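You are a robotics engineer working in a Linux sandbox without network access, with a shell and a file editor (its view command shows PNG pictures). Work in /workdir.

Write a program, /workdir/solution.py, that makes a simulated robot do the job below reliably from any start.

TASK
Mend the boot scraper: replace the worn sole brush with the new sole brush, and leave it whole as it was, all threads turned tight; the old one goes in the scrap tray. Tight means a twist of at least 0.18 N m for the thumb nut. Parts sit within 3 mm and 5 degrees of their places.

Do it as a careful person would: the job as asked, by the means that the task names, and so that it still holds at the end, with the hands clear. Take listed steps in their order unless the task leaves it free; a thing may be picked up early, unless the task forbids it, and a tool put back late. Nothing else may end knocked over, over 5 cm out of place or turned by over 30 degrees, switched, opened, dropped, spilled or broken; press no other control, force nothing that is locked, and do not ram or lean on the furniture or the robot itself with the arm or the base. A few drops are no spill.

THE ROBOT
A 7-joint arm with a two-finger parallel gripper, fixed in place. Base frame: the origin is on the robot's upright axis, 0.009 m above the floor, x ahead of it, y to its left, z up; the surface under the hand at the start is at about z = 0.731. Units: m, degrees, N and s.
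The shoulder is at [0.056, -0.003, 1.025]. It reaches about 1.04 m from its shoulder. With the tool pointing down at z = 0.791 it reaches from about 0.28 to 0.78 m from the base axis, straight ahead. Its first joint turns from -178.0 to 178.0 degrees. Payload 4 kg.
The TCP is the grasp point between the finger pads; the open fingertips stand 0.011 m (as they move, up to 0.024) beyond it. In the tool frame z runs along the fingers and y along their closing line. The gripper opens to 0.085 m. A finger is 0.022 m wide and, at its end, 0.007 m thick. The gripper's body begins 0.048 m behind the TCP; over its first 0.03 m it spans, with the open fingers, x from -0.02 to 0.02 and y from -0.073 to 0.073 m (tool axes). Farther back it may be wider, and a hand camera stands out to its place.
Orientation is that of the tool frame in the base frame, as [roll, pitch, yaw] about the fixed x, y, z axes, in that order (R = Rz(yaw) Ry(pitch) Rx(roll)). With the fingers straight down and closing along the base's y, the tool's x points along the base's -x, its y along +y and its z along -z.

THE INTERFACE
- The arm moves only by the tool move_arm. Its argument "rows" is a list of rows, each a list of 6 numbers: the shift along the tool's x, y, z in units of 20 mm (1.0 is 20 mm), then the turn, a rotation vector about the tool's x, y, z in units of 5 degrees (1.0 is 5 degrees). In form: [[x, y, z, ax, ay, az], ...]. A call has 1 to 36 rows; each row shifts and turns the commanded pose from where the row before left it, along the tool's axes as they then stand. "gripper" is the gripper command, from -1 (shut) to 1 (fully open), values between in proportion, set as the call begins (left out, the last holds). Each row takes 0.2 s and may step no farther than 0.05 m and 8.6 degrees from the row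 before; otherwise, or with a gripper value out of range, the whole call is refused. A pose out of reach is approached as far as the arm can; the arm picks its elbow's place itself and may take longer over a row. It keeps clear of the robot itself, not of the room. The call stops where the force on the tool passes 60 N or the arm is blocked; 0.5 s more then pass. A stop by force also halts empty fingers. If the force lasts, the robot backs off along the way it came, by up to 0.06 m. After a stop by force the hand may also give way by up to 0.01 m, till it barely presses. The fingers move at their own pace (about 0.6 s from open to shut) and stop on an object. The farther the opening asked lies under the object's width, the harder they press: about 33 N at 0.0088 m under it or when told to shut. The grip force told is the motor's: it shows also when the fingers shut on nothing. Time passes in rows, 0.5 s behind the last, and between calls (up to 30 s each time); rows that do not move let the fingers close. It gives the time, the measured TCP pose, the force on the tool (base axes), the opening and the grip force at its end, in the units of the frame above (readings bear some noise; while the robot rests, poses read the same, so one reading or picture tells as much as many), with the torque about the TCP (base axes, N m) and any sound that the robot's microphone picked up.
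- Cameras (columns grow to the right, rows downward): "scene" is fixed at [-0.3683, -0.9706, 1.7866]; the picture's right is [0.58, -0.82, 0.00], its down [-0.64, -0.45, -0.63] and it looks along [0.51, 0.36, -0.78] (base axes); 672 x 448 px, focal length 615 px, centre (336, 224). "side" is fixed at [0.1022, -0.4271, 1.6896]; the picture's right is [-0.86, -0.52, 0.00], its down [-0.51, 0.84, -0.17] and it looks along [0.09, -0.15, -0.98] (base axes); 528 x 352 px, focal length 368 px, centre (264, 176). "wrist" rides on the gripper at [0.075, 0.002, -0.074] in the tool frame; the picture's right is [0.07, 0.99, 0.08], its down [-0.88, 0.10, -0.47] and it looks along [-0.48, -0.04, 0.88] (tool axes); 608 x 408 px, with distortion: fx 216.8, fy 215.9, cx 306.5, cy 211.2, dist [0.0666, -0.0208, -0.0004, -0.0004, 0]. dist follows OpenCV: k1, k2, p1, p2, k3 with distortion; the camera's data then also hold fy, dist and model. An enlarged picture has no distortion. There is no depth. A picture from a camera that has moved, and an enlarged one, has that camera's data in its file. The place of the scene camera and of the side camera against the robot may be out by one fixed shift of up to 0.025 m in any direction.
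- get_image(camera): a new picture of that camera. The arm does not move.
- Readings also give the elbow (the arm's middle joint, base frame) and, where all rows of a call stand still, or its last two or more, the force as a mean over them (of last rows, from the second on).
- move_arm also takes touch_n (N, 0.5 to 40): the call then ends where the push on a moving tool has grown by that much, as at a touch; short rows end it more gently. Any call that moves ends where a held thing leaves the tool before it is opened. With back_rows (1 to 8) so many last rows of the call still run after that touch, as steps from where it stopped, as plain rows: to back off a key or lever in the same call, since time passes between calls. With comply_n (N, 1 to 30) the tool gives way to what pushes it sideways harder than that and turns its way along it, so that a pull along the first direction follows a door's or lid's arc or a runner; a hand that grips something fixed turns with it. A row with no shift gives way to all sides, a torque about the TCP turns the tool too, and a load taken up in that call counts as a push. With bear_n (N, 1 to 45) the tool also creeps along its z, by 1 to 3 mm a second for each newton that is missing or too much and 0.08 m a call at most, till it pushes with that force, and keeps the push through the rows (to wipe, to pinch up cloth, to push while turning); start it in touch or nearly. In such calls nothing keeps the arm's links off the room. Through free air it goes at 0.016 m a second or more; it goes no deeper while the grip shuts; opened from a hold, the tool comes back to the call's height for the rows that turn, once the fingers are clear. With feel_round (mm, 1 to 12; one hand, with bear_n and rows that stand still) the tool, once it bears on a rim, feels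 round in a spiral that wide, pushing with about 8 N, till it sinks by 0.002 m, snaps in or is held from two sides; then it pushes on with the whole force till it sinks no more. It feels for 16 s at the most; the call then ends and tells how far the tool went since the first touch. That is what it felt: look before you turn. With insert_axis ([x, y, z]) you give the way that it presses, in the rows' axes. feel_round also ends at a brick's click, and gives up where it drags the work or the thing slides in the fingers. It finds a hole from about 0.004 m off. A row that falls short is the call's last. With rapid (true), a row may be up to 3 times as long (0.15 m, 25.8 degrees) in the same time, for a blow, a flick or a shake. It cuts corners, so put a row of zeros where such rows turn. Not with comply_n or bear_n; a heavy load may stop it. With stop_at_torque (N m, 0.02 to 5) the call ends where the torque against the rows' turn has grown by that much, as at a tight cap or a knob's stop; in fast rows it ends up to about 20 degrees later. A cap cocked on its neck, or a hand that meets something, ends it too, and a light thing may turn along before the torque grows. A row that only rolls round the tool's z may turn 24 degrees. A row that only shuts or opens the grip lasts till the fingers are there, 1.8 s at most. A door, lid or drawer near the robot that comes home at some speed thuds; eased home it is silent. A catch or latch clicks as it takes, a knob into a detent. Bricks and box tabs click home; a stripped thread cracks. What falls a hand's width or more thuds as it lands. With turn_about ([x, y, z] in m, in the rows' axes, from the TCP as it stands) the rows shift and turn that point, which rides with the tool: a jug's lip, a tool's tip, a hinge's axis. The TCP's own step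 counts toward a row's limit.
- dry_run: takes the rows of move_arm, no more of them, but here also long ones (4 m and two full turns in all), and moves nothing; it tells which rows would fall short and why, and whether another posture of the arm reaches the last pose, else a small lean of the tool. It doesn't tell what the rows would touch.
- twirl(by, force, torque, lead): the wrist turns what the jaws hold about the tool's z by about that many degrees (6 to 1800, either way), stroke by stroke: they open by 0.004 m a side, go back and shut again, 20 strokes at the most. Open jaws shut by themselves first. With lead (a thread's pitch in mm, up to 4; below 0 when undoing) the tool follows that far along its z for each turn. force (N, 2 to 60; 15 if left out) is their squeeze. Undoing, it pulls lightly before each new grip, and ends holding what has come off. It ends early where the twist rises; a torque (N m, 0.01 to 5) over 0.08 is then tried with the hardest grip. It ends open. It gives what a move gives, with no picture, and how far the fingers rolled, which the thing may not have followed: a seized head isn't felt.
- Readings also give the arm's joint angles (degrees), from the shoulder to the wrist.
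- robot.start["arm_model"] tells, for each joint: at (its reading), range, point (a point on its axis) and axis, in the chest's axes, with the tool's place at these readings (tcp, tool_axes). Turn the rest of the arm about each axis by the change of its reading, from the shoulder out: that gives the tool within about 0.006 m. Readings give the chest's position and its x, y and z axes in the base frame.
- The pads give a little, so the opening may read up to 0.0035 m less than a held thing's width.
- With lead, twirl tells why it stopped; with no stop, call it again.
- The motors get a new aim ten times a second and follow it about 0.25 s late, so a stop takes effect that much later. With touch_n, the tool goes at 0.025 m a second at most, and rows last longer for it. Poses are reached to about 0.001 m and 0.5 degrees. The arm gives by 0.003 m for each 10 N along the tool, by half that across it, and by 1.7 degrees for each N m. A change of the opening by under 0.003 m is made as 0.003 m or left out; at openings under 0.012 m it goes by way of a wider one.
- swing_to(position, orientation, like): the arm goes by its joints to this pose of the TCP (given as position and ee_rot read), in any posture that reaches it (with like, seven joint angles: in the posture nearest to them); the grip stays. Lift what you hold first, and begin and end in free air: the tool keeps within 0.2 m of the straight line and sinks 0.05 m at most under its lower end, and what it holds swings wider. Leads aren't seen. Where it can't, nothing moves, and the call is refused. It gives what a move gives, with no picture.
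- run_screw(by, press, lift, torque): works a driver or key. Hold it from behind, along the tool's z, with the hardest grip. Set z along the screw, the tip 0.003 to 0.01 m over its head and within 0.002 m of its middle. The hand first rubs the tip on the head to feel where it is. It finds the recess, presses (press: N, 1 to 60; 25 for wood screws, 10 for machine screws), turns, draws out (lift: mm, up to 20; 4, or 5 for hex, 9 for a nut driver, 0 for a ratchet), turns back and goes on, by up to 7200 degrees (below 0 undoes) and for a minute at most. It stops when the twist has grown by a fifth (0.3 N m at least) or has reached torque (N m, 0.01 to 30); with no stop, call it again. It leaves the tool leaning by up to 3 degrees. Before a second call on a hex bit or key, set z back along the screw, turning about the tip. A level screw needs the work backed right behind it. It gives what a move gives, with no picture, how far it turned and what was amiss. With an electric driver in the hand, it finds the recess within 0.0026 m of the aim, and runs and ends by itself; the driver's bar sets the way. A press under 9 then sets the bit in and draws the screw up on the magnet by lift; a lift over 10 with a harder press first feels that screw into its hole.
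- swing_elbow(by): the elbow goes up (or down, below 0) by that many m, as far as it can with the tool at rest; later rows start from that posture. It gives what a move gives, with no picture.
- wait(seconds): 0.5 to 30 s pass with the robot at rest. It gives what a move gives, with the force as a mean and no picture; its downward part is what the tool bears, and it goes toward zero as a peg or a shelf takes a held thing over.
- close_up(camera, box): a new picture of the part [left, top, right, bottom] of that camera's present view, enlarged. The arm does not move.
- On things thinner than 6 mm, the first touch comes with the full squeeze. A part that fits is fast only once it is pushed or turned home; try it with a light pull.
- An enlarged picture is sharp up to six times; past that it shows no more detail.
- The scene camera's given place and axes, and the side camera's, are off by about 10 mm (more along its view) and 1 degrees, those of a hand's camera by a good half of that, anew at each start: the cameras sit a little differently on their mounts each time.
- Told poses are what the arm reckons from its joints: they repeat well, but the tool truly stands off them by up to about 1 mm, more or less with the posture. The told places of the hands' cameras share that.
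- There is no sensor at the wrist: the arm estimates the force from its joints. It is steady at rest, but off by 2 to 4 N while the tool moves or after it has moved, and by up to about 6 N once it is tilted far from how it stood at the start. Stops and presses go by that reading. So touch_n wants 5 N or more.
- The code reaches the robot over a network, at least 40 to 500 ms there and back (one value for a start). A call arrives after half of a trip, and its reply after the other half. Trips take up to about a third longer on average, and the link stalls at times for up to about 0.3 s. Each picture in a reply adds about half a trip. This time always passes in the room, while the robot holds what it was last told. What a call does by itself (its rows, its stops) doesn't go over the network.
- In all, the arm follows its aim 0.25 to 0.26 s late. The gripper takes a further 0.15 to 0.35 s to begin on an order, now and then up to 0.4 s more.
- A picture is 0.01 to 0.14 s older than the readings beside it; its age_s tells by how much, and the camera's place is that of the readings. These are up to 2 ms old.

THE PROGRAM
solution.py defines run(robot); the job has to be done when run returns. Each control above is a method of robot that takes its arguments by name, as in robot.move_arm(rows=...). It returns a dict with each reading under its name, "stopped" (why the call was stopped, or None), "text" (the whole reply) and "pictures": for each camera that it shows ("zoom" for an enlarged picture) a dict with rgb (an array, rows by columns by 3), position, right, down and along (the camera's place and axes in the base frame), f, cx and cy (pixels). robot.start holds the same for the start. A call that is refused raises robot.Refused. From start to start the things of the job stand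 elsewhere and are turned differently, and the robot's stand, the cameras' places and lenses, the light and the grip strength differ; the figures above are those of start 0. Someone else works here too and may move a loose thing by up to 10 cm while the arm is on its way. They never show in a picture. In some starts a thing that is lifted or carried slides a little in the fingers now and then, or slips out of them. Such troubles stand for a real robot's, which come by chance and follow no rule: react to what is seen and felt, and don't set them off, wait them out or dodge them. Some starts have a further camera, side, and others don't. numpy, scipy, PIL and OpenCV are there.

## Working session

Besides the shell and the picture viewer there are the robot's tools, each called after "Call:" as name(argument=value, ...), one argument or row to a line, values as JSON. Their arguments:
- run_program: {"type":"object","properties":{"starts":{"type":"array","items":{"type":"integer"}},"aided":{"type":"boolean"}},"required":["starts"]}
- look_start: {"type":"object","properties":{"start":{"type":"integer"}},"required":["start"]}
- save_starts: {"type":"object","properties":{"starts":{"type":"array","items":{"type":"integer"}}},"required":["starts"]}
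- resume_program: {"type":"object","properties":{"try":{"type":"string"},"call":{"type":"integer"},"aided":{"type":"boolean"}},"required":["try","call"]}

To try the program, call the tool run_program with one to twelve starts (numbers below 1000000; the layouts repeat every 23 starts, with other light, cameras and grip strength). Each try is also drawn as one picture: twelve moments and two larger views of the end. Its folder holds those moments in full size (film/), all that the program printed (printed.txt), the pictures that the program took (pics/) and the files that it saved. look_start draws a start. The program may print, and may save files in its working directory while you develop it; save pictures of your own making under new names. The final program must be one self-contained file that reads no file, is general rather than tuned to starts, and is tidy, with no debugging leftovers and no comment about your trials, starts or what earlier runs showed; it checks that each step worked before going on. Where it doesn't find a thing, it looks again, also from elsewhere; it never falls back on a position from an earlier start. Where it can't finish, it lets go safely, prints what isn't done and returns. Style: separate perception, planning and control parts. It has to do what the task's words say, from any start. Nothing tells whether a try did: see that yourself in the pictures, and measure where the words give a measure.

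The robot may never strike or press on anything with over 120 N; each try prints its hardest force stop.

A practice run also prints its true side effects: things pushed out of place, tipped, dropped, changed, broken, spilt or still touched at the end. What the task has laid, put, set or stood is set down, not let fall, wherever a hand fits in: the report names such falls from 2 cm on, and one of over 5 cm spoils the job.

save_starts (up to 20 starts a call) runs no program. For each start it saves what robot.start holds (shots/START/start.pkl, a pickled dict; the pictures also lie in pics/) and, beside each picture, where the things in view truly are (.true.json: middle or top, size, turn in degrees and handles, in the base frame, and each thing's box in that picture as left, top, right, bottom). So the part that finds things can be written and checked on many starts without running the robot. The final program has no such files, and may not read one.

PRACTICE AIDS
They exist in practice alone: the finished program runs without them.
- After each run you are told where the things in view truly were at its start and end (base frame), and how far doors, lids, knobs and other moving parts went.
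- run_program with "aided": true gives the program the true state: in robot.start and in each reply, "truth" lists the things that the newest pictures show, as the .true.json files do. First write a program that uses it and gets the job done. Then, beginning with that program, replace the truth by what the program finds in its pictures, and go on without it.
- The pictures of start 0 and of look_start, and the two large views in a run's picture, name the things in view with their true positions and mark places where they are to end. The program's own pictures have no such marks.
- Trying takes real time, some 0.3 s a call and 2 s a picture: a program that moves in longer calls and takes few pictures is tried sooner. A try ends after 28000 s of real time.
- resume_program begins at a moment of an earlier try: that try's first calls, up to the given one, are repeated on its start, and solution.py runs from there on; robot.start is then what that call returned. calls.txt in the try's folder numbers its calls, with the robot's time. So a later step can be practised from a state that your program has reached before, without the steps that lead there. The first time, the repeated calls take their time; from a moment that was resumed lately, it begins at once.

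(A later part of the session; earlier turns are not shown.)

```bash
cd /workdir && ls && wc -l src/* && cat src/a_head.py
```

```text
build.sh
data.py
devlib.py
e1.py
e2.py
e3.py
e4.py
e5.py
mkstate.py
mont.py
off.py
pics
runs
shots
solution.py
src
start0
summ.py
t0.py
t1.py
t2.py
t3.py
t4.py
t5.py
t6.py
tr.sh
v
x1.py
x_common.py
  194 src/a_head.py
  436 src/b_see.py
  126 src/c_plan.py
  152 src/d_arm.py
  387 src/e_job.py
   48 src/z_dev.py
 1343 total
"""Mend the boot scraper: swap its worn sole brush for the new one.

Parts: geometry, perception, planning, control, and the job that uses them.
Lengths are in metres and angles in radians unless a name says degrees.
"""
from dataclasses import dataclass
from functools import partial
from itertools import product

import cv2
import numpy as np
from scipy.optimize import least_squares
from scipy.spatial.transform import Rotation

# ---------------------------------------------------------------------------
# Geometry
# ---------------------------------------------------------------------------

# Shapes at scale 1; the scale of the set at hand is measured. In a thing's own
# frame x runs along its length, y across it and z up from its foot.
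PLATE_HALF = np.array([0.130, 0.105])
PLATE_THICK = 0.008
PLATE_ROUNDING = 0.001
WALL_HALF_LENGTH = 0.057
WALL_INNER = 0.058
WALL_HEIGHT = 0.100
STUD_X = 0.1025
STUD_RADIUS = 0.004
STUD_TIP_RADIUS = 0.003
STUD_CHAMFER = 0.0017
STUD_TOP = 0.0355
THREAD_PITCH = 0.00125
BRUSH_HALF = np.array([0.120, 0.026])
WOOD_THICK = 0.018
BRISTLE_HALF = np.array([0.064, 0.023])
BRUSH_HEIGHT = 0.044
BORE_RADIUS = 0.00493
NUT_RADIUS = 0.0145
NUT_FACE_RADIUS = 0.01303
NUT_HEIGHT = 0.020
TRAY_HALF = np.array([0.145, 0.0525])
TRAY_HEIGHT = 0.028
TRAY_FLOOR = 0.004
USUAL_SCALE = 0.96
USUAL_TABLE_Z = 0.74
TIGHT_NUT_TOP = PLATE_THICK + WOOD_THICK + NUT_HEIGHT
NEAR, FAR = -1, 1

FULL_OPENING = 0.085
FINGER_HALF_WIDTH = 0.011

UP = np.array([0.0, 0.0, 1.0])


def turn(vector):
    return Rotation.from_rotvec(np.asarray(vector, float)).as_matrix()


def turn_vector(matrix):
    return Rotation.from_matrix(matrix).as_rotvec()


def wrap(angle):
    return (angle + np.pi) % (2 * np.pi) - np.pi


def unit(vectors):
    return vectors / np.maximum(np.linalg.norm(vectors, axis=-1, keepdims=True), 1e-12)


@dataclass(frozen=True)
class Pose:
    """A rigid frame: its origin and, as columns, its axes."""
    p: np.ndarray
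    R: np.ndarray

    @staticmethod
    def level(x, y, z, yaw):
        return Pose(np.array([x, y, z], float), turn(yaw * UP))

    @property
    def yaw(self):
        return float(np.arctan2(self.R[1, 0], self.R[0, 0]))

    @property
    def inverse(self):
        return Pose(-self.R.T @ self.p, self.R.T)

    def __mul__(self, other):
        return Pose(self.p + self.R @ other.p, self.R @ other.R)

    def at(self, points):
        return np.asarray(points, float) @ self.R.T + self.p

    def local(self, points):
        return (np.asarray(points, float) - self.p) @ self.R

    def shifted(self, shift):
        return Pose(self.p + shift, self.R)

    def at_height(self, z):
        return self.shifted((z - self.p[2]) * UP)

    def nudged(self, twist):
        """This frame after a shift and a turn (six numbers) in its own axes."""
        return self * Pose(np.asarray(twist[:3], float), turn(twist[3:]))

    def twist_to(self, other):
        step = self.inverse * other
        return np.concatenate([step.p, turn_vector(step.R)])


IDENTITY = Pose(np.zeros(3), np.eye(3))


@dataclass(frozen=True)
class Block:
    """A box that stands on the origin of its frame."""
    pose: Pose
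    half: np.ndarray
    height: float

    @property
    def points(self):
        """Points along its upper and lower edges."""
        run = np.linspace(-1, 1, 15)
        ring = np.array([*product(run, (-1, 1)), *product((-1, 1), run)]) * self.half
        return self.pose.at([[x, y, z] for (x, y), z in product(ring, (0, self.height))])

    def gap(self, points):
        """The distance to the nearest of these points; below zero if one is inside."""
        beyond = abs(self.pose.local(points) - self.height / 2 * UP) - [*self.half, self.height / 2]
        return float((np.linalg.norm(np.maximum(beyond, 0), axis=1) + np.minimum(beyond.max(1), 0)).min())


def fingertip_depth(opening):
    """How far the fingertips stand beyond the TCP; they swing out as the jaws shut."""
    sideways = 0.0375 - (FULL_OPENING - opening) / 2
    return float(np.sqrt(0.057 ** 2 - sideways ** 2) - 0.032)


def ridge(corners):
    return np.vstack([np.linspace(a, b, 7) for a, b in zip(corners, corners[1:])])


def finger_parts(opening):
    """Points on the outside of each finger and each set of links, in the tool's frame."""
    half, tip = opening / 2, fingertip_depth(opening)
    finger = ridge([(0.011, half, tip - 0.037), (0.011, half, tip), (0.011, half + 0.007, tip),
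                    (0.012, half + 0.009, tip - 0.037)])
    links = ridge([(0.02, 0.008, -0.075), (0.02, half + 0.003, tip - 0.045), (0.012, half + 0.009, tip - 0.03),
                   (0.014, half + 0.031, tip - 0.05), (0.014, 0.068, -0.07), (0.02, 0.068, -0.09)])
    return [np.vstack([part * [1, side, 1], part * [-1, side, 1]]) for part in (finger, links) for side in (1, -1)]


def hand_points(opening):
    """Points on the outside of the whole hand with its camera, in the tool's frame."""
    body = ridge([(0.056, 0.023, -0.084), (0.095, 0.023, -0.062), (0.11, 0.023, -0.09), (0.04, 0.04, -0.15),
                  (0.035, 0.04, -0.085), (-0.035, 0.04, -0.085), (-0.04, 0.04, -0.2)])
    return np.vstack([*finger_parts(opening), body, body * [1, -1, 1]])


class Bench:
    """What is known of the things on the table."""

    def __init__(self):
        self.scale = USUAL_SCALE
        self.plate = self.tray = self.new_brush = None
        self.nut_tops = {}

    @property
    def table_z(self):
        return float(self.plate.p[2])

    @property
    def seat(self):
        """The pose of a sole brush that sits on the scraper."""
        return self.plate.shifted(self.scale * PLATE_THICK * UP)

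    def on_stud(self, end, height):
        return self.plate.at(self.scale * np.array([end * STUD_X, 0, height]))

    def block(self, pose, half, height):
        return Block(pose, self.scale * np.asarray(half), self.scale * height)

    def walls(self):
        """The scraper's two side brushes."""
        middle, half = (PLATE_HALF[1] + WALL_INNER) / 2, (PLATE_HALF[1] - WALL_INNER) / 2
        return [self.block(self.plate * Pose.level(0, side * self.scale * middle, 0, 0),
                           (WALL_HALF_LENGTH, half), WALL_HEIGHT) for side in (1, -1)]

    def brush_blocks(self, pose):
        return [self.block(pose, BRUSH_HALF, WOOD_THICK), self.block(pose, BRISTLE_HALF, BRUSH_HEIGHT)]
```

```bash
cd /workdir && cat src/b_see.py
```

```text
# ---------------------------------------------------------------------------
# Perception: pictures
# ---------------------------------------------------------------------------


def ramp(values, low, high):
    return np.clip((values - low) / (high - low), 0.0, 1.0)


def sample(image, pixels):
    """Values of an image on a grid of pixel places; zero outside it."""
    pixels = np.asarray(pixels, np.float32)
    return cv2.remap(image, pixels[..., 0], pixels[..., 1], cv2.INTER_LINEAR)


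class View:
    """A picture with its camera; mount corrects the place that the robot tells."""

    def __init__(self, picture, mount=IDENTITY):
        self.rgb = np.asarray(picture["rgb"], np.uint8)
        self.size = np.array(self.rgb.shape[1::-1])
        axes = np.column_stack([picture[key] for key in ("right", "down", "along")])
        self.told = Pose(np.array(picture["position"], float), turn(turn_vector(axes)))
        self.mount = mount
        self.focal = np.array([picture["f"], picture.get("fy", picture["f"])], float)
        self.centre = np.array([picture["cx"], picture["cy"]], float) - 0.5
        self.dist = np.array(picture.get("dist", np.zeros(5)), float)
        self.clear = np.ones(self.rgb.shape[:2], np.float32)
        self.smooth = cv2.GaussianBlur(self.rgb.astype(np.float32), (0, 0), 0.9)

    @property
    def pose(self):
        return self.told * self.mount

    def pixels(self, camera_points):
        depth = np.maximum(camera_points[..., 2], 1e-3)
        x, y = camera_points[..., 0] / depth, camera_points[..., 1] / depth
        k1, k2, p1, p2, k3 = self.dist
        r2 = np.minimum(x * x + y * y, 3.5)
        gain = 1 + r2 * (k1 + r2 * (k2 + r2 * k3))
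        a, b = np.clip(x, -2, 2), np.clip(y, -2, 2)
        bent = [x * gain + 2 * p1 * a * b + p2 * (r2 + 2 * a * a),
                y * gain + 2 * p2 * a * b + p1 * (r2 + 2 * b * b)]
        return np.stack(bent, -1) * self.focal + self.centre

    def project(self, points):
        return self.pixels(self.pose.local(points))

    def rays(self, pixels):
        lens = np.array([[self.focal[0], 0, self.centre[0]], [0, self.focal[1], self.centre[1]], [0, 0, 1]])
        flat = cv2.undistortPoints(np.array(pixels, float).reshape(-1, 1, 2), lens, self.dist)[:, 0]
        return np.column_stack([flat, np.ones(len(flat))]) @ self.pose.R.T

    def shows(self, points, margin=0.0):
        pixels = self.project(points)
        return np.all((pixels >= margin) & (pixels <= self.size - 1 - margin), axis=-1)

    def onto_level(self, points, z):
        """Where the sight lines through these points meet the level z."""
        rays = points - self.pose.p
        return self.pose.p + rays * ((z - self.pose.p[2]) / rays[..., 2:])

    def pixel_size(self, point):
        return float(self.pose.local(point)[2] / self.focal[0])

    def hide(self, points):
        """Mark what lies behind the hull of these points as unseen."""
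        ahead = points[self.pose.local(points)[:, 2] > 0.01]
        if len(ahead) >= 3:
            pixels = np.clip(self.project(ahead), -5000, 5000).astype(np.int32)
            cv2.fillConvexPoly(self.clear, cv2.convexHull(pixels), 0.0)


# ---------------------------------------------------------------------------
# Perception: finding things roughly, by colour
# ---------------------------------------------------------------------------


def chroma(view):
    logs = np.log(view.smooth + 4)
    return np.stack([logs[..., 0] - logs[..., 1], logs[..., 2] - logs[..., 1]], -1)


def neutral_tint(view):
    """The colour cast of a picture, read from its bright, pale parts."""
    tints, light = chroma(view), view.smooth.min(2)
    pale = tints[light >= np.percentile(light, 70)]
    return np.median(pale, axis=0)


def colour_maps(view, tint):
    """For each kind of surface, how much each pixel looks like it (-1 to 1)."""
    red, blue = np.moveaxis(chroma(view) - tint, -1, 0)
    light = view.smooth.max(2) / np.percentile(view.smooth.max(2), 80)
    warm = ramp(red, 0.04, 0.14) * ramp(red, 0.58, 0.45)
    likeness = {
        "green": ramp(red, -0.09, -0.2) * ramp(blue, 0.16, 0.06) * ramp(light, 0.95, 0.75),
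        "red": ramp(red, 0.4, 0.55) * ramp(blue, -0.7, -0.5),
        "wood": warm * ramp(blue, -0.12, -0.24),
        "bristle": warm * ramp(blue, -0.4, -0.62),
    }
    known = view.clear * ramp(light, 0.1, 0.22)
    return {kind: ((2 * like - 1) * known).astype(np.float32) for kind, like in likeness.items()}


def level_grid(centre, half_cells, step):
    offsets = np.arange(-half_cells, half_cells + 1) * step
    x, y = np.meshgrid(offsets, offsets)
    return np.stack([x, y, np.zeros_like(x)], -1) + centre


def within(x, y, half, grow=0.0):
    return ramp(np.minimum(half[0] - abs(x), half[1] - abs(y)) + grow, -0.002, 0.002)


def around(x, y, half, width):
    return within(x, y, half, width) - within(x, y, half)


def plate_pattern(x, y):
    """Layers of (kind of surface, height, area, weight), as for the others below."""
    corners = within(x, y, PLATE_HALF) * (abs(x) > WALL_HALF_LENGTH + 0.008) * (abs(y) > 0.03)
    return [("green", PLATE_THICK, corners, 0.6),
            ("green", PLATE_THICK, around(x, y, PLATE_HALF, 0.03), -0.4)]


def tray_pattern(x, y):
    return [("red", TRAY_HEIGHT, within(x, y, TRAY_HALF), 0.55),
            ("red", TRAY_HEIGHT, around(x, y, TRAY_HALF, 0.028), -0.45)]


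def new_brush_pattern(x, y):
    bristles = within(x, y, BRISTLE_HALF)
    ends = within(x, y, BRUSH_HALF) * (abs(x) > BRISTLE_HALF[0])
    beyond = around(x, y, BRUSH_HALF, 0.018) * (abs(x) > BRISTLE_HALF[0] + 0.015)
    return [("bristle", BRUSH_HEIGHT, bristles, 0.3), ("wood", WOOD_THICK, ends, 0.35),
            ("wood", WOOD_THICK / 2, beyond, -0.35)]


def match_pattern(view, maps, pattern, scale, centre, span, yaws, step):
    """The level pose within span of centre at which a pattern fits best, and its score."""
    margin = int(0.2 / step)
    grid = level_grid(centre, int(span / step) + margin, step)
    stamp = level_grid(np.zeros(3), margin, step) / scale
    flat, best = {}, (-np.inf, None)
    for yaw in yaws:
        own = stamp @ turn(yaw * UP)
        score = 0.0
        for kind, height, area, weight in pattern(own[..., 0], own[..., 1]):
            if (kind, height) not in flat:
                flat[kind, height] = sample(maps[kind], view.project(grid + scale * height * UP))
            kernel = (area * weight / area.sum()).astype(np.float32)
            score = score + cv2.matchTemplate(flat[kind, height], kernel, cv2.TM_CCORR)
        row, column = np.unravel_index(np.argmax(score), score.shape)
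        if score[row, column] > best[0]:
            best = (float(score[row, column]), Pose.level(*grid[row + margin, column + margin], yaw))
    return best[1], best[0]


def find_by_colour(view, tint, pattern, scale, centre, span):
    """Search for a pattern in any turn; the score (1 at best) allows for its hidden parts."""
    maps = colour_maps(view, tint)
    pose, _ = match_pattern(view, maps, pattern, scale, centre, span,
                            np.radians(np.arange(0, 180, 6)), 0.006)
    pose, score = match_pattern(view, maps, pattern, scale, pose.p, 0.012,
                                pose.yaw + np.radians(np.arange(-5, 6)), 0.002)
    own, shown = level_grid(np.zeros(3), 50, 0.004), 0.0
    for _, height, area, weight in pattern(own[..., 0], own[..., 1]):
        clear = sample(view.clear, view.project(pose.at(scale * (own + height * UP))))
        shown += abs(weight) * np.average(clear, weights=area)
    return pose, score / max(shown, 0.4)


# ---------------------------------------------------------------------------
# Perception: placing things finely, by their edges
# ---------------------------------------------------------------------------


@dataclass(frozen=True)
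class Outline:
    """Points on a thing's edges and the directions of the edges there.

    Seen from above the edges run anticlockwise. brighter is 1 where the outside
    is brighter than the inside, -1 where it is darker and 0 where it may be either.
    """
    points: np.ndarray
    along: np.ndarray
    brighter: np.ndarray

    def __add__(self, other):
        return Outline(np.vstack([self.points, other.points]), np.vstack([self.along, other.along]),
                       np.concatenate([self.brighter, other.brighter]))

    def placed(self, pose, scale=1.0):
        return Outline(pose.at(self.points * scale), self.along @ pose.R.T, self.brighter)


def arc(centre, radius, count=72, middle=0.0, half=np.pi, brighter=0):
    angles = middle + half * ((2 * np.arange(count) + 1) / count - 1)
    outward = np.stack([np.cos(angles), np.sin(angles), np.zeros(count)], -1)
    return Outline(centre + radius * outward, np.cross(UP, outward), np.full(count, brighter))


def line(start, end, count, brighter=0):
    start, end = np.asarray(start, float), np.asarray(end, float)
    shares = (np.arange(count)[:, None] + 0.5) / count
    return Outline(start + shares * (end - start), np.tile(unit(end - start), (count, 1)),
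                   np.full(count, brighter))


def nearest_edges(view, outline, reach):
    """Search across an outline (in camera axes) for edges, up to reach pixels away."""
    pixels = view.pixels(outline.points)
    along = unit(view.pixels(outline.points + 1e-4 * outline.along) - pixels)
    normals = np.stack([-along[:, 1], along[:, 0]], -1)
    offsets = np.arange(-int(2 * reach) - 3, int(2 * reach) + 4) / 2
    grid = pixels[:, None] + offsets[None, :, None] * normals[:, None]
    profile = sum(sample(view.smooth, grid + side * along[:, None]) for side in (-1.2, 0, 1.2)) / 3
    rise = profile[:, 4:] - profile[:, :-4]
    level = (profile[:, 4:] + profile[:, :-4]).mean(-1) / 2
    brighter = outline.brighter[:, None]
    strength = np.where(brighter, np.maximum(brighter * rise[..., 0], 0), np.sqrt((rise ** 2).mean(-1)))
    before, peak, after = strength[:, :-2], strength[:, 1:-1], strength[:, 2:]
    offsets = offsets[3:-3]
    contrast = peak / (level[:, 1:-1] + 30)
    merit = np.sqrt(contrast) * np.exp(-0.7 * (offsets / reach) ** 2)
    merit *= (peak >= before) & (peak > after) & (contrast > 0.03)
    pick = np.arange(len(pixels)), merit.argmax(1)
    bend = np.minimum(before[pick] - 2 * peak[pick] + after[pick], -1e-6)
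    offset = offsets[pick[1]] + np.clip(0.25 * (before[pick] - after[pick]) / bend, -0.5, 0.5)
    seen = sample(view.clear, grid).min(1) > 0.99
    return pixels + offset[:, None] * normals, normals, seen & (merit[pick] > 0), seen


def fit_edges(views, model, guess, leeway, reaches):
    """Fit numbers so that model(numbers), an outline in camera axes per view, lies on edges.

    leeway says how far each number may plausibly be from its guess. Gives the
    numbers and, per view, which points lie on an edge and which could be seen.
    """
    guess, leeway = np.asarray(guess, float), np.asarray(leeway, float)
    steps = np.zeros(len(guess))

    def misses(steps, edges):
        outlines = model(guess + steps * leeway)
        return [((view.pixels(outline.points) - places) * normals).sum(1)
                for view, outline, (places, normals, _, _) in zip(views, outlines, edges)]

    def residuals(steps, edges, spread):
        miss = np.concatenate([m[edge[2]] for m, edge in zip(misses(steps, edges), edges)])
        return np.concatenate([np.sign(miss) * np.sqrt(np.log1p((miss / spread) ** 2)), steps])

    for reach in reaches:
        edges = [nearest_edges(view, outline, reach)
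                 for view, outline in zip(views, model(guess + steps * leeway))]
        steps = least_squares(residuals, steps, args=(edges, reach / 4), max_nfev=15).x
    on_edge = [edge[2] & (abs(miss) < 1.0) for miss, edge in zip(misses(steps, edges), edges)]
    return guess + steps * leeway, on_edge, [edge[3] for edge in edges]


def seek_outline(view, outline, centre, span, step, count=3):
    """The level shifts of an outline, up to span, that lay it best on the picture's edges."""
    points = view.onto_level(outline.points, centre[2])
    along = unit(view.onto_level(outline.points + 1e-4 * outline.along, centre[2]) - points)
    cells = np.round((points - centre)[:, :2] / step).astype(int)
    margin, half = int(abs(cells).max()) + 3, int(span / step)
    pixels = view.project(level_grid(centre, half + margin, step))
    blur = max(0.3, 0.5 * step / view.pixel_size(centre))
    flat = np.log(sample(cv2.GaussianBlur(view.smooth, (0, 0), blur), pixels) + 20)
    flat = cv2.GaussianBlur(flat, (0, 0), 0.7)
    seen = cv2.erode(sample(view.clear, pixels), np.ones((9, 9))) > 0.99
    gy, gx = np.gradient(flat, axis=(0, 1))
    field = np.stack([(gx * gx - gy * gy).mean(-1), (2 * gx * gy).mean(-1)], -1)
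    field *= (seen / (np.linalg.norm(field, axis=-1) + 0.025 ** 2))[..., None]
    kernel = np.zeros((2 * margin + 1, 2 * margin + 1, 2), np.float32)
    doubled = np.stack([along[:, 1] ** 2 - along[:, 0] ** 2, -2 * along[:, 0] * along[:, 1]], -1)
    np.add.at(kernel, (cells[:, 1] + margin, cells[:, 0] + margin), doubled)
    score = cv2.matchTemplate(field.astype(np.float32), cv2.GaussianBlur(kernel, (0, 0), 0.8), cv2.TM_CCORR)
    shifts = []
    for _ in range(count):
        row, column = np.unravel_index(np.argmax(score), score.shape)
        shifts.append(np.array([column - half, row - half, 0.0]) * step)
        cv2.circle(score, (int(column), int(row)), 4, -1e9, -1)
    return shifts


def locate(view, shape, guess, span, step, rise=1e-5):
    """Where shape(point), an outline, lies near a guess, and the share of it found there.

    rise is how far the height may be off; the thing's seeming size then settles it.
    """
    camera = view.pose.inverse
    reach = max(3.0, 2.5 * step / view.pixel_size(guess))
    best = (guess, 0.0)
    for shift in seek_outline(view, shape(guess), guess, span, step):
        point, on_edge, seen = fit_edges([view], lambda p: [shape(p).placed(camera)], guess + shift,
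                                         [0.02, 0.02, rise], [reach, (reach + 2) / 2, 2.0])
        share = on_edge[0].sum() / max(seen[0].sum(), 0.7 * len(seen[0]))
        if share > best[1]:
            best = (point, float(share))
    return best


# ---------------------------------------------------------------------------
# Perception: the things of this job
# ---------------------------------------------------------------------------


def plate_outline(eye):
    """The silhouette of the scraper's plate from a point in the plate's own frame."""
    (a, b), free = PLATE_HALF, WALL_HALF_LENGTH + 0.01
    runs = [((a, -b), (a, b), 48), ((a, b), (free, b), 16), ((-free, b), (-a, b), 16)]
    outline = None
    for side in (1, -1):
        for start, end, count in runs:
            start, end = side * np.array([*start, 0.0]), side * np.array([*end, 0.0])
            faces_eye = np.cross(end - start, UP) @ (eye - start) > 0
            height = PLATE_ROUNDING if faces_eye else PLATE_THICK - PLATE_ROUNDING
            edge = line(start + height * UP, end + height * UP, count, brighter=1)
            outline = edge if outline is None else outline + edge
    return outline


def fit_plate(views, guess, scale, rise=1e-5, growth=1e-5):
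    """The plate's pose and scale from its edges, or None if too few of them show."""
    outlines = [plate_outline(guess.local(view.pose.p) / scale) for view in views]
    cameras = [view.pose.inverse for view in views]

    def model(numbers):
        pose = Pose.level(*numbers[:4])
        return [outline.placed(camera * pose, numbers[4]) for outline, camera in zip(outlines, cameras)]

    numbers, on_edge, _ = fit_edges(views, model, [*guess.p, guess.yaw, scale],
                                    [0.02, 0.02, rise, 0.2, growth], [9.0, 5.0, 3.0, 2.0])
    ends = abs(outlines[0].along[:, 1]) > 0.5
    found = np.any(on_edge, axis=0)
    if found[ends].sum() < 18 or found[~ends].sum() < 10:
        return None
    return Pose.level(*numbers[:4]), float(numbers[4])


def find_nut_face(view, guess, scale, span, rise=1e-5):
    """The middle of a thumb nut's flat top, or None."""
    point, share = locate(view, lambda p: arc(p, scale * NUT_FACE_RADIUS, 90), guess, span, 0.0005, rise)
    return point if share > 0.55 else None


def find_held_nut(view, tool, guess, scale):
    """The frame of a gripped nut (origin in its foot), allowing for a slide; or None."""
    radius, camera = scale * NUT_FACE_RADIUS, view.pose.inverse
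    face = arc(np.zeros(3), radius, 80, 0, 2.1, brighter=-1) + arc(np.zeros(3), radius, 40, np.pi, 1.04)
    top, _ = locate(view, lambda p: face.placed(Pose.level(*p, tool.yaw)), guess, 0.008, 0.0004, 0.005)

    def face_pose(numbers):
        return Pose(numbers[:3], turn(numbers[3] * tool.R[:, 1]) @ tool.R @ np.diag([1.0, -1.0, -1.0]))

    numbers, on_edge, _ = fit_edges([view], lambda n: [face.placed(camera * face_pose(n))], [*top, 0.0],
                                    [0.003, 0.003, 0.003, 0.1], [10.0, 6.0, 3.0, 2.0])
    if on_edge[0].mean() < 0.5:
        return None
    return face_pose(numbers) * Pose.level(0, 0, -scale * NUT_HEIGHT, 0)


def find_stud_tip(view, guess, scale):
    """The middle of a stud's chamfered tip, or None."""
    x, y = (view.pose.p - guess)[:2]
    toward = np.arctan2(y, x)
    side = STUD_RADIUS * np.array([-np.sin(toward), np.cos(toward), 0.0])
    shoulder = -STUD_CHAMFER * UP
    shape = arc(np.zeros(3), STUD_TIP_RADIUS, 48) + arc(shoulder, STUD_RADIUS, 48)
    for edge in (shoulder + side, shoulder - side):
        shape += line(edge, edge - 0.004 * UP, 6)
    point, share = locate(view, lambda p: shape.placed(Pose(p, np.eye(3)), scale), guess, 0.005, 0.0002)
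    return point if share > 0.4 else None


def find_bore(view, guess, scale, span):
    """The middle of a bore in the new brush's top face, or None."""
    point, share = locate(view, lambda p: arc(p, scale * BORE_RADIUS, 48, brighter=1), guess, span, 0.0004)
    return point if share > 0.7 else None


def follow_bristles(before, brush, after, scale):
    """Where a brush is in a later view, from its bristles and its pose in an earlier one."""
    top = scale * (BRUSH_HEIGHT - 0.001)
    corners = np.array([[x, y, 0] for x, y in ((1, 1), (1, -1), (-1, -1), (-1, 1))]) * [*BRISTLE_HALF, 0]
    mask = np.zeros(before.rgb.shape[:2], np.uint8)
    cv2.fillConvexPoly(mask, before.project(brush.at(0.9 * scale * corners + top * UP)).astype(np.int32), 1)
    sift = cv2.SIFT_create()
    old, old_marks = sift.detectAndCompute(cv2.cvtColor(before.rgb, cv2.COLOR_RGB2GRAY), mask)
    new, new_marks = sift.detectAndCompute(cv2.cvtColor(after.rgb, cv2.COLOR_RGB2GRAY), None)
    if min(len(old), len(new)) < 20:
        return None
    pairs = [best for best, second in cv2.BFMatcher().knnMatch(old_marks, new_marks, k=2)
             if best.distance < 0.75 * second.distance]
    if len(pairs) < 20:
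        return None
    rays = before.rays([old[pair.queryIdx].pt for pair in pairs]) @ brush.R
    eye = brush.local(before.pose.p)
    tips = eye + rays * ((top - eye[2]) / rays[:, 2:])
    pixels = np.array([new[pair.trainIdx].pt for pair in pairs])
    unslid = after.pose * before.pose.inverse * brush

    def misses(twist):
        return (after.project(unslid.nudged(twist).at(tips)) - pixels).ravel()

    twist = np.zeros(6)
    for loss, spread in (("soft_l1", 1.0), ("cauchy", 0.5)):
        twist = least_squares(misses, twist, loss=loss, f_scale=spread, x_scale=[1, 1, 1, 15, 15, 15]).x
    agreeing = np.linalg.norm(misses(twist).reshape(-1, 2), axis=1) < 1.2
    return unslid.nudged(twist) if agreeing.sum() >= 20 else None


def calibrate_mount(sightings):
    """The hand camera's true seat, both nut tops and each sighting's miss.

    A sighting is (view, end of the scraper, a point on the sight line to that nut's top).
    """
    seen = np.array([view.pose.local(point) for view, _, point in sightings])
    tops = [np.median([point for _, end, point in sightings if end == e], axis=0) for e in (NEAR, FAR)]
    guess = np.concatenate([np.zeros(6), *tops])
    leeway = np.array([0.005] * 3 + [0.01] * 3 + [0.02] * 6)

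    def misses(numbers):
        tops = {NEAR: numbers[6:9], FAR: numbers[9:]}
        expected = np.array([view.told.nudged(numbers[:6]).local(tops[end]) for view, end, _ in sightings])
        return (unit(expected) - unit(seen)) * np.linalg.norm(seen, axis=1, keepdims=True)

    def residuals(steps):
        return np.concatenate([misses(guess + steps * leeway).ravel() / 0.0003, steps])

    numbers = guess + leeway * least_squares(residuals, np.zeros(12), loss="soft_l1", f_scale=1.5).x
    return (IDENTITY.nudged(numbers[:6]), {NEAR: numbers[6:9], FAR: numbers[9:]},
            np.linalg.norm(misses(numbers), axis=1))
```

```bash
cd /workdir && cat src/c_plan.py src/d_arm.py
```

```text
# ---------------------------------------------------------------------------
# Planning
# ---------------------------------------------------------------------------

NUT_OPENING = 0.046
NUT_GRIP_ABOVE = 0.009
NUT_LOOK_ABOVE = 0.045
BRUSH_OPENING = 0.068
TRAVEL_HEIGHT = WALL_HEIGHT + 0.05
NEAREST_WRIST = 0.28


def tool_axes(yaw, lean_degrees=0.0, roll_degrees=0.0):
    """Fingers down with the camera toward yaw; a lean points the fingers that way too."""
    down = turn(yaw * UP) @ np.diag([1.0, -1.0, -1.0])
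    return down @ turn([np.radians(roll_degrees), 0, 0]) @ turn([0, np.radians(lean_degrees), 0])


class Planner:
    """Chooses tool poses that the arm reaches."""

    def __init__(self, start):
        model = start["arm_model"]
        chest = Pose(np.array(start["chest position"], float), np.array(start["chest axes"], float).T)
        joints = chest.at(model["point"])
        tool = read_pose(start)
        self.shoulder = np.array([*joints[0][:2], joints[1][2]])
        self.wrist = tool.local(joints[5])
        self.stretch = np.linalg.norm(joints[3] - joints[1]) + np.linalg.norm(joints[5] - joints[3])
        self.camera = tool.inverse * View(start["pictures"]["wrist"]).told

    def bearing(self, point):
        x, y = (point - self.shoulder)[:2]
        return float(np.arctan2(y, x))

    def outward(self, pose):
        """The same place of a thing with two like ends, with its x away from the robot."""
        if np.cos(pose.yaw - self.bearing(pose.p)) >= 0:
            return pose
        return pose * Pose.level(0, 0, 0, np.pi)

    def spare(self, tool):
        """How much farther the arm could stretch at this tool pose."""
        return float(self.stretch - np.linalg.norm(tool.at(self.wrist) - self.shoulder))

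    def drawn_in(self, tool, spare=0.02):
        """The pose moved toward the robot as far as reach demands."""
        arm = tool.at(self.wrist) - self.shoulder
        allowed = np.sqrt(max((self.stretch - spare) ** 2 - arm[2] ** 2, 0.01))
        level = arm * (1 - UP)
        return tool.shifted(-unit(level) * max(np.linalg.norm(level) - allowed, 0.0))

    def gaze(self, point, axes, distance, lowest):
        """A tool pose from which the hand camera sees a point clear of the fingers."""
        sight = self.camera.at(distance * unit(np.array([0.0, -0.17, 1.0])))
        tool = Pose(point - axes @ sight, axes)
        return self.drawn_in(tool.at_height(max(tool.p[2], lowest)))

    def overview(self, point, swing_degrees=0.0):
        axes = tool_axes(self.bearing(point) + np.radians(swing_degrees), 20)
        return self.gaze(point, axes, 0.42, point[2] + 0.3)

    def calibration_poses(self, plate):
        """Views of the scraper with the hand turned and leant in different ways."""
        middle, lowest = plate.at([0, 0, BRUSH_HEIGHT]), plate.p[2] + WALL_HEIGHT + 0.055
        ahead = self.bearing(middle)
        ahead += np.clip(wrap(plate.yaw - ahead), -0.5, 0.5)
        views = [(0, 35, 0.28), (-85, 25, 0.23), (-100, 0, 0.22), (0, 0, 0.27), (100, 0, 0.22), (85, 25, 0.23)]
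        return [self.gaze(middle, tool_axes(ahead + np.radians(swing), lean), distance, lowest)
                for swing, lean, distance in views]

    def trouble(self, tool, hand, blocks):
        """Zero for a pose in easy reach and well clear of the blocks; more, the worse it is."""
        spare = self.spare(tool)
        gap = min(block.gap(tool.at(hand)) for block in blocks)
        shortfalls = [0.012 - spare, 0.009 - gap, 10 * (0.005 - spare), 10 * (0.003 - gap),
                      NEAREST_WRIST - self.stretch + spare]
        return float(np.maximum(shortfalls, 0).sum())

    def nut_grip(self, bench, tops):
        """The best upright pose for holding a nut that stands at one of these places."""
        hand, blocks = hand_points(NUT_OPENING), bench.walls() + bench.brush_blocks(bench.seat)
        tools = [Pose(top + NUT_GRIP_ABOVE * UP, tool_axes(self.bearing(top) + swing))
                 for top, swing in product(tops, np.radians(np.arange(-155, 156, 5)))]
        return min(tools, key=lambda tool: self.trouble(tool, hand, blocks)
                   + 0.01 * abs(bench.plate.local(tool.at(self.camera.p))[1]))

    def parking_grip(self, bench, end):
        """The tool pose that stands a nut on a free corner of the plate."""
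        corners = [[end * 0.1, side * 0.07, PLATE_THICK + NUT_HEIGHT] for side in (1, -1)]
        return self.nut_grip(bench, bench.plate.at(bench.scale * np.array(corners)))

    def brush_grip(self, bench, places):
        """The tool's pose in a brush's frame that serves best at all these places of the brush.

        The hand does not fit between the side brushes, so it leans in over the near end.
        """
        hand, walls = hand_points(BRUSH_OPENING), bench.walls()
        depth = fingertip_depth(2 * bench.scale * BRUSH_HALF[1])
        rated = []
        for lean, back, roll in product(range(10, 46, 5), np.arange(0.062, 0.1, 0.006), range(-12, 13, 3)):
            axes = tool_axes(0, lean, roll)
            height = 0.003 + FINGER_HALF_WIDTH * abs(axes[2, 0]) + BRUSH_OPENING / 2 * abs(axes[2, 1])
            grip = Pose(np.array([-back, 0, height]) - depth * axes[:, 2], axes)
            oddness = 1e-4 * abs(lean - 27) + 0.1 * back + 4e-4 * abs(roll)
            rated.append((oddness + sum(self.trouble(place * grip, hand, walls) for place in places), grip))
        return min(rated, key=lambda entry: entry[0])[1]

    def scraper_shift(self, bench):
        """The slide over the table that brings the far stud within reach of an upright hand."""
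        over_stud = Pose(bench.on_stud(FAR, TIGHT_NUT_TOP) + 0.06 * UP, tool_axes(0))
        if self.spare(over_stud) > 0.004:
            return np.zeros(3)
        rim = bench.block(bench.plate, PLATE_HALF, PLATE_THICK).points
        others = [bench.block(bench.tray, TRAY_HALF, TRAY_HEIGHT), *bench.brush_blocks(bench.new_brush)]

        def cost(shift):
            swept = np.vstack([rim + share * shift for share in (0.25, 0.5, 0.75, 1)])
            crowding = max(0.008 - min(block.gap(swept) for block in others), 0)
            lacking = max(0.015 - self.spare(over_stud.shifted(shift)), 0)
            return np.linalg.norm(shift) + abs(shift @ bench.plate.R[:, 1]) + 5 * crowding + 10 * lacking

        return min((turn((bench.plate.yaw + swing) * UP) @ [-length, 0, 0] for swing, length
                    in product(np.radians(np.arange(-30, 31, 10)), np.arange(0.01, 0.2, 0.004))), key=cost)


# ---------------------------------------------------------------------------
# Control
# ---------------------------------------------------------------------------

STILL = [0.0] * 6
ROW_UNITS = np.array([0.02] * 3 + [np.radians(5)] * 3)


class Failed(Exception):
    """A step did not work out."""


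def read_pose(reply):
    return Pose(np.array(reply["position"], float),
                Rotation.from_euler("xyz", reply["ee_rot"], degrees=True).as_matrix())


def grip_command(opening):
    return float(np.clip(2 * opening / FULL_OPENING - 1, -1, 1))


class Arm:
    """Moves the robot and takes its pictures.

    aim estimates the pose that the motors were last told, since rows count from there.
    """

    def __init__(self, robot, planner):
        self.robot, self.planner = robot, planner
        self.reading = robot.start
        self.aim = self.pose
        self.mount = IDENTITY
        self.lens = View(robot.start["pictures"]["wrist"])

    @property
    def pose(self):
        return read_pose(self.reading)

    @property
    def opening(self):
        return float(self.reading["grip_width"])

    @property
    def holding(self):
        return self.reading["grasp_force"] > 5 and self.opening > 0.008

    def wrist_turn(self, target):
        """The turn about the upright toward a target that keeps the last joint in its range."""
        here, bearing = self.aim, self.planner.bearing
        if abs(wrap(target.yaw - here.yaw)) < 0.2:
            return wrap(target.yaw - here.yaw)
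        last_joint = np.radians(self.reading["joint angles"][-1])
        wound = last_joint + wrap(here.yaw - bearing(here.p) - last_joint)
        return wrap(target.yaw - bearing(target.p)) - wound + wrap(bearing(target.p) - bearing(here.p))

    def path(self, target, step):
        here, swing = self.aim, self.wrist_turn(target)
        lean = turn_vector(here.R.T @ turn(-swing * UP) @ target.R)
        degrees = np.degrees(np.hypot(swing, np.linalg.norm(lean)))
        count = int(max(np.linalg.norm(target.p - here.p) / step, degrees / 7)) + 1
        paces = np.ones(count) if count < 3 else np.array([0.5, *np.ones(count - 1), 0.5, 0.0])
        return [self.planner.drawn_in(Pose(here.p + share * (target.p - here.p),
                                           turn(share * swing * UP) @ here.R @ turn(share * lean)), 0.003)
                for share in np.cumsum(paces) / paces.sum()]

    def move(self, target, step=0.035, **options):
        """Go straight to a pose; gives why the move was stopped, or None."""
        if self.planner.spare(target) < 0:
            raise Failed("a pose is out of reach")
        path = [self.aim, *self.path(target, step)]
        rows = [(a.twist_to(b) / ROW_UNITS).tolist() for a, b in zip(path, path[1:])]
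        for first in range(0, len(rows), 36):
            self.reading = self.robot.move_arm(rows=rows[first:first + 36], **options)
            if self.reading["stopped"]:
                self.aim = self.pose
                return self.reading["stopped"]
        lag = path[-1].twist_to(self.pose)
        self.aim = path[-1].nudged(0.35 * lag)
        return None

    def go(self, target, **options):
        """A move that should meet nothing."""
        stopped = self.move(target, **options)
        if stopped or np.linalg.norm(self.pose.p - target.p) > 0.01:
            raise Failed(f"the arm did not get to its pose ({stopped or 'out of reach'})")

    def creep(self, target, touch_n=8):
        self.go(target, step=0.005, touch_n=touch_n)

    def rise(self, z, **options):
        if self.aim.p[2] < z - 0.002:
            self.go(self.planner.drawn_in(self.aim.at_height(z), 0.004), **options)

    def travel(self, target, height, **options):
        """Go up to a height, across, and straight down to a pose."""
        self.rise(height)
        self.go(self.planner.drawn_in(target.at_height(max(height, target.p[2])), 0.004), **options)
        if target.p[2] < height:
            self.go(target, step=0.02)

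    def touch_down(self, target, margin=0.004):
        """Lower the tool till it touches near a pose; gives how far above the pose that was."""
        stopped = None
        if self.aim.p[2] > target.p[2] + 2 * margin:
            stopped = self.move(target.shifted(margin * UP), step=0.004, touch_n=7)
        stopped = stopped or self.move(target.shifted(-2 * margin * UP), step=0.001, touch_n=6)
        if not stopped or not self.holding:
            raise Failed("no touch was felt with the thing in hand")
        return float(self.pose.p[2] - target.p[2])

    def set_opening(self, opening):
        self.reading = self.robot.move_arm(rows=[STILL], gripper=grip_command(opening))

    def grip(self, width):
        self.set_opening(0.0)
        self.reading = self.robot.move_arm(rows=[STILL])
        if abs(self.opening - width) > 0.004:
            raise Failed(f"the fingers shut to {self.opening * 1000:.0f} mm, not {width * 1000:.0f} mm")

    def press_and_turn(self, degrees, force):
        """Bear on what is under the tool while turning about its axis."""
        rows = [STILL] * 3 + [[0, 0, 0, 0, 0, degrees / 150]] * 30
        self.reading = self.robot.move_arm(rows=rows, bear_n=force, stop_at_torque=0.4)
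        self.aim = self.pose

    def twirl(self, degrees, torque):
        """Run a nut along its thread; gives why that ended ("" if it may go on) and the turn made."""
        lead = 1000 * THREAD_PITCH * (0.96 if degrees > 0 else -0.8)
        self.reading = self.robot.twirl(by=degrees, lead=lead, force=20, torque=torque)
        self.aim = self.pose
        return self.reading["stopped"] or "", abs(self.reading["fingers rolled"])

    def look(self):
        view = View(self.robot.get_image(camera="wrist")["pictures"]["wrist"], self.mount)
        for part in finger_parts(self.opening):
            view.hide(self.pose.at(part))
        return view

    def zoom(self, point, radius):
        """An enlarged hand picture round a point, or None if the point is out of view."""
        lens = self.lens
        lens.told, lens.mount = self.pose * self.planner.camera, self.mount
        if not lens.shows(point, 6):
            return None
        rim = lens.project(arc(point, radius, 12).points)
        low, high = rim.min(0), rim.max(0)
        half = lens.size * np.clip(((high - low) / lens.size).max(), 1 / 6, 0.9) / 2
        middle = np.clip((low + high) / 2, half, lens.size - half)
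        box = [int(round(edge)) for edge in (*(middle - half), *(middle + half))]
        return View(self.robot.close_up(camera="wrist", box=box)["pictures"]["zoom"], self.mount)
```

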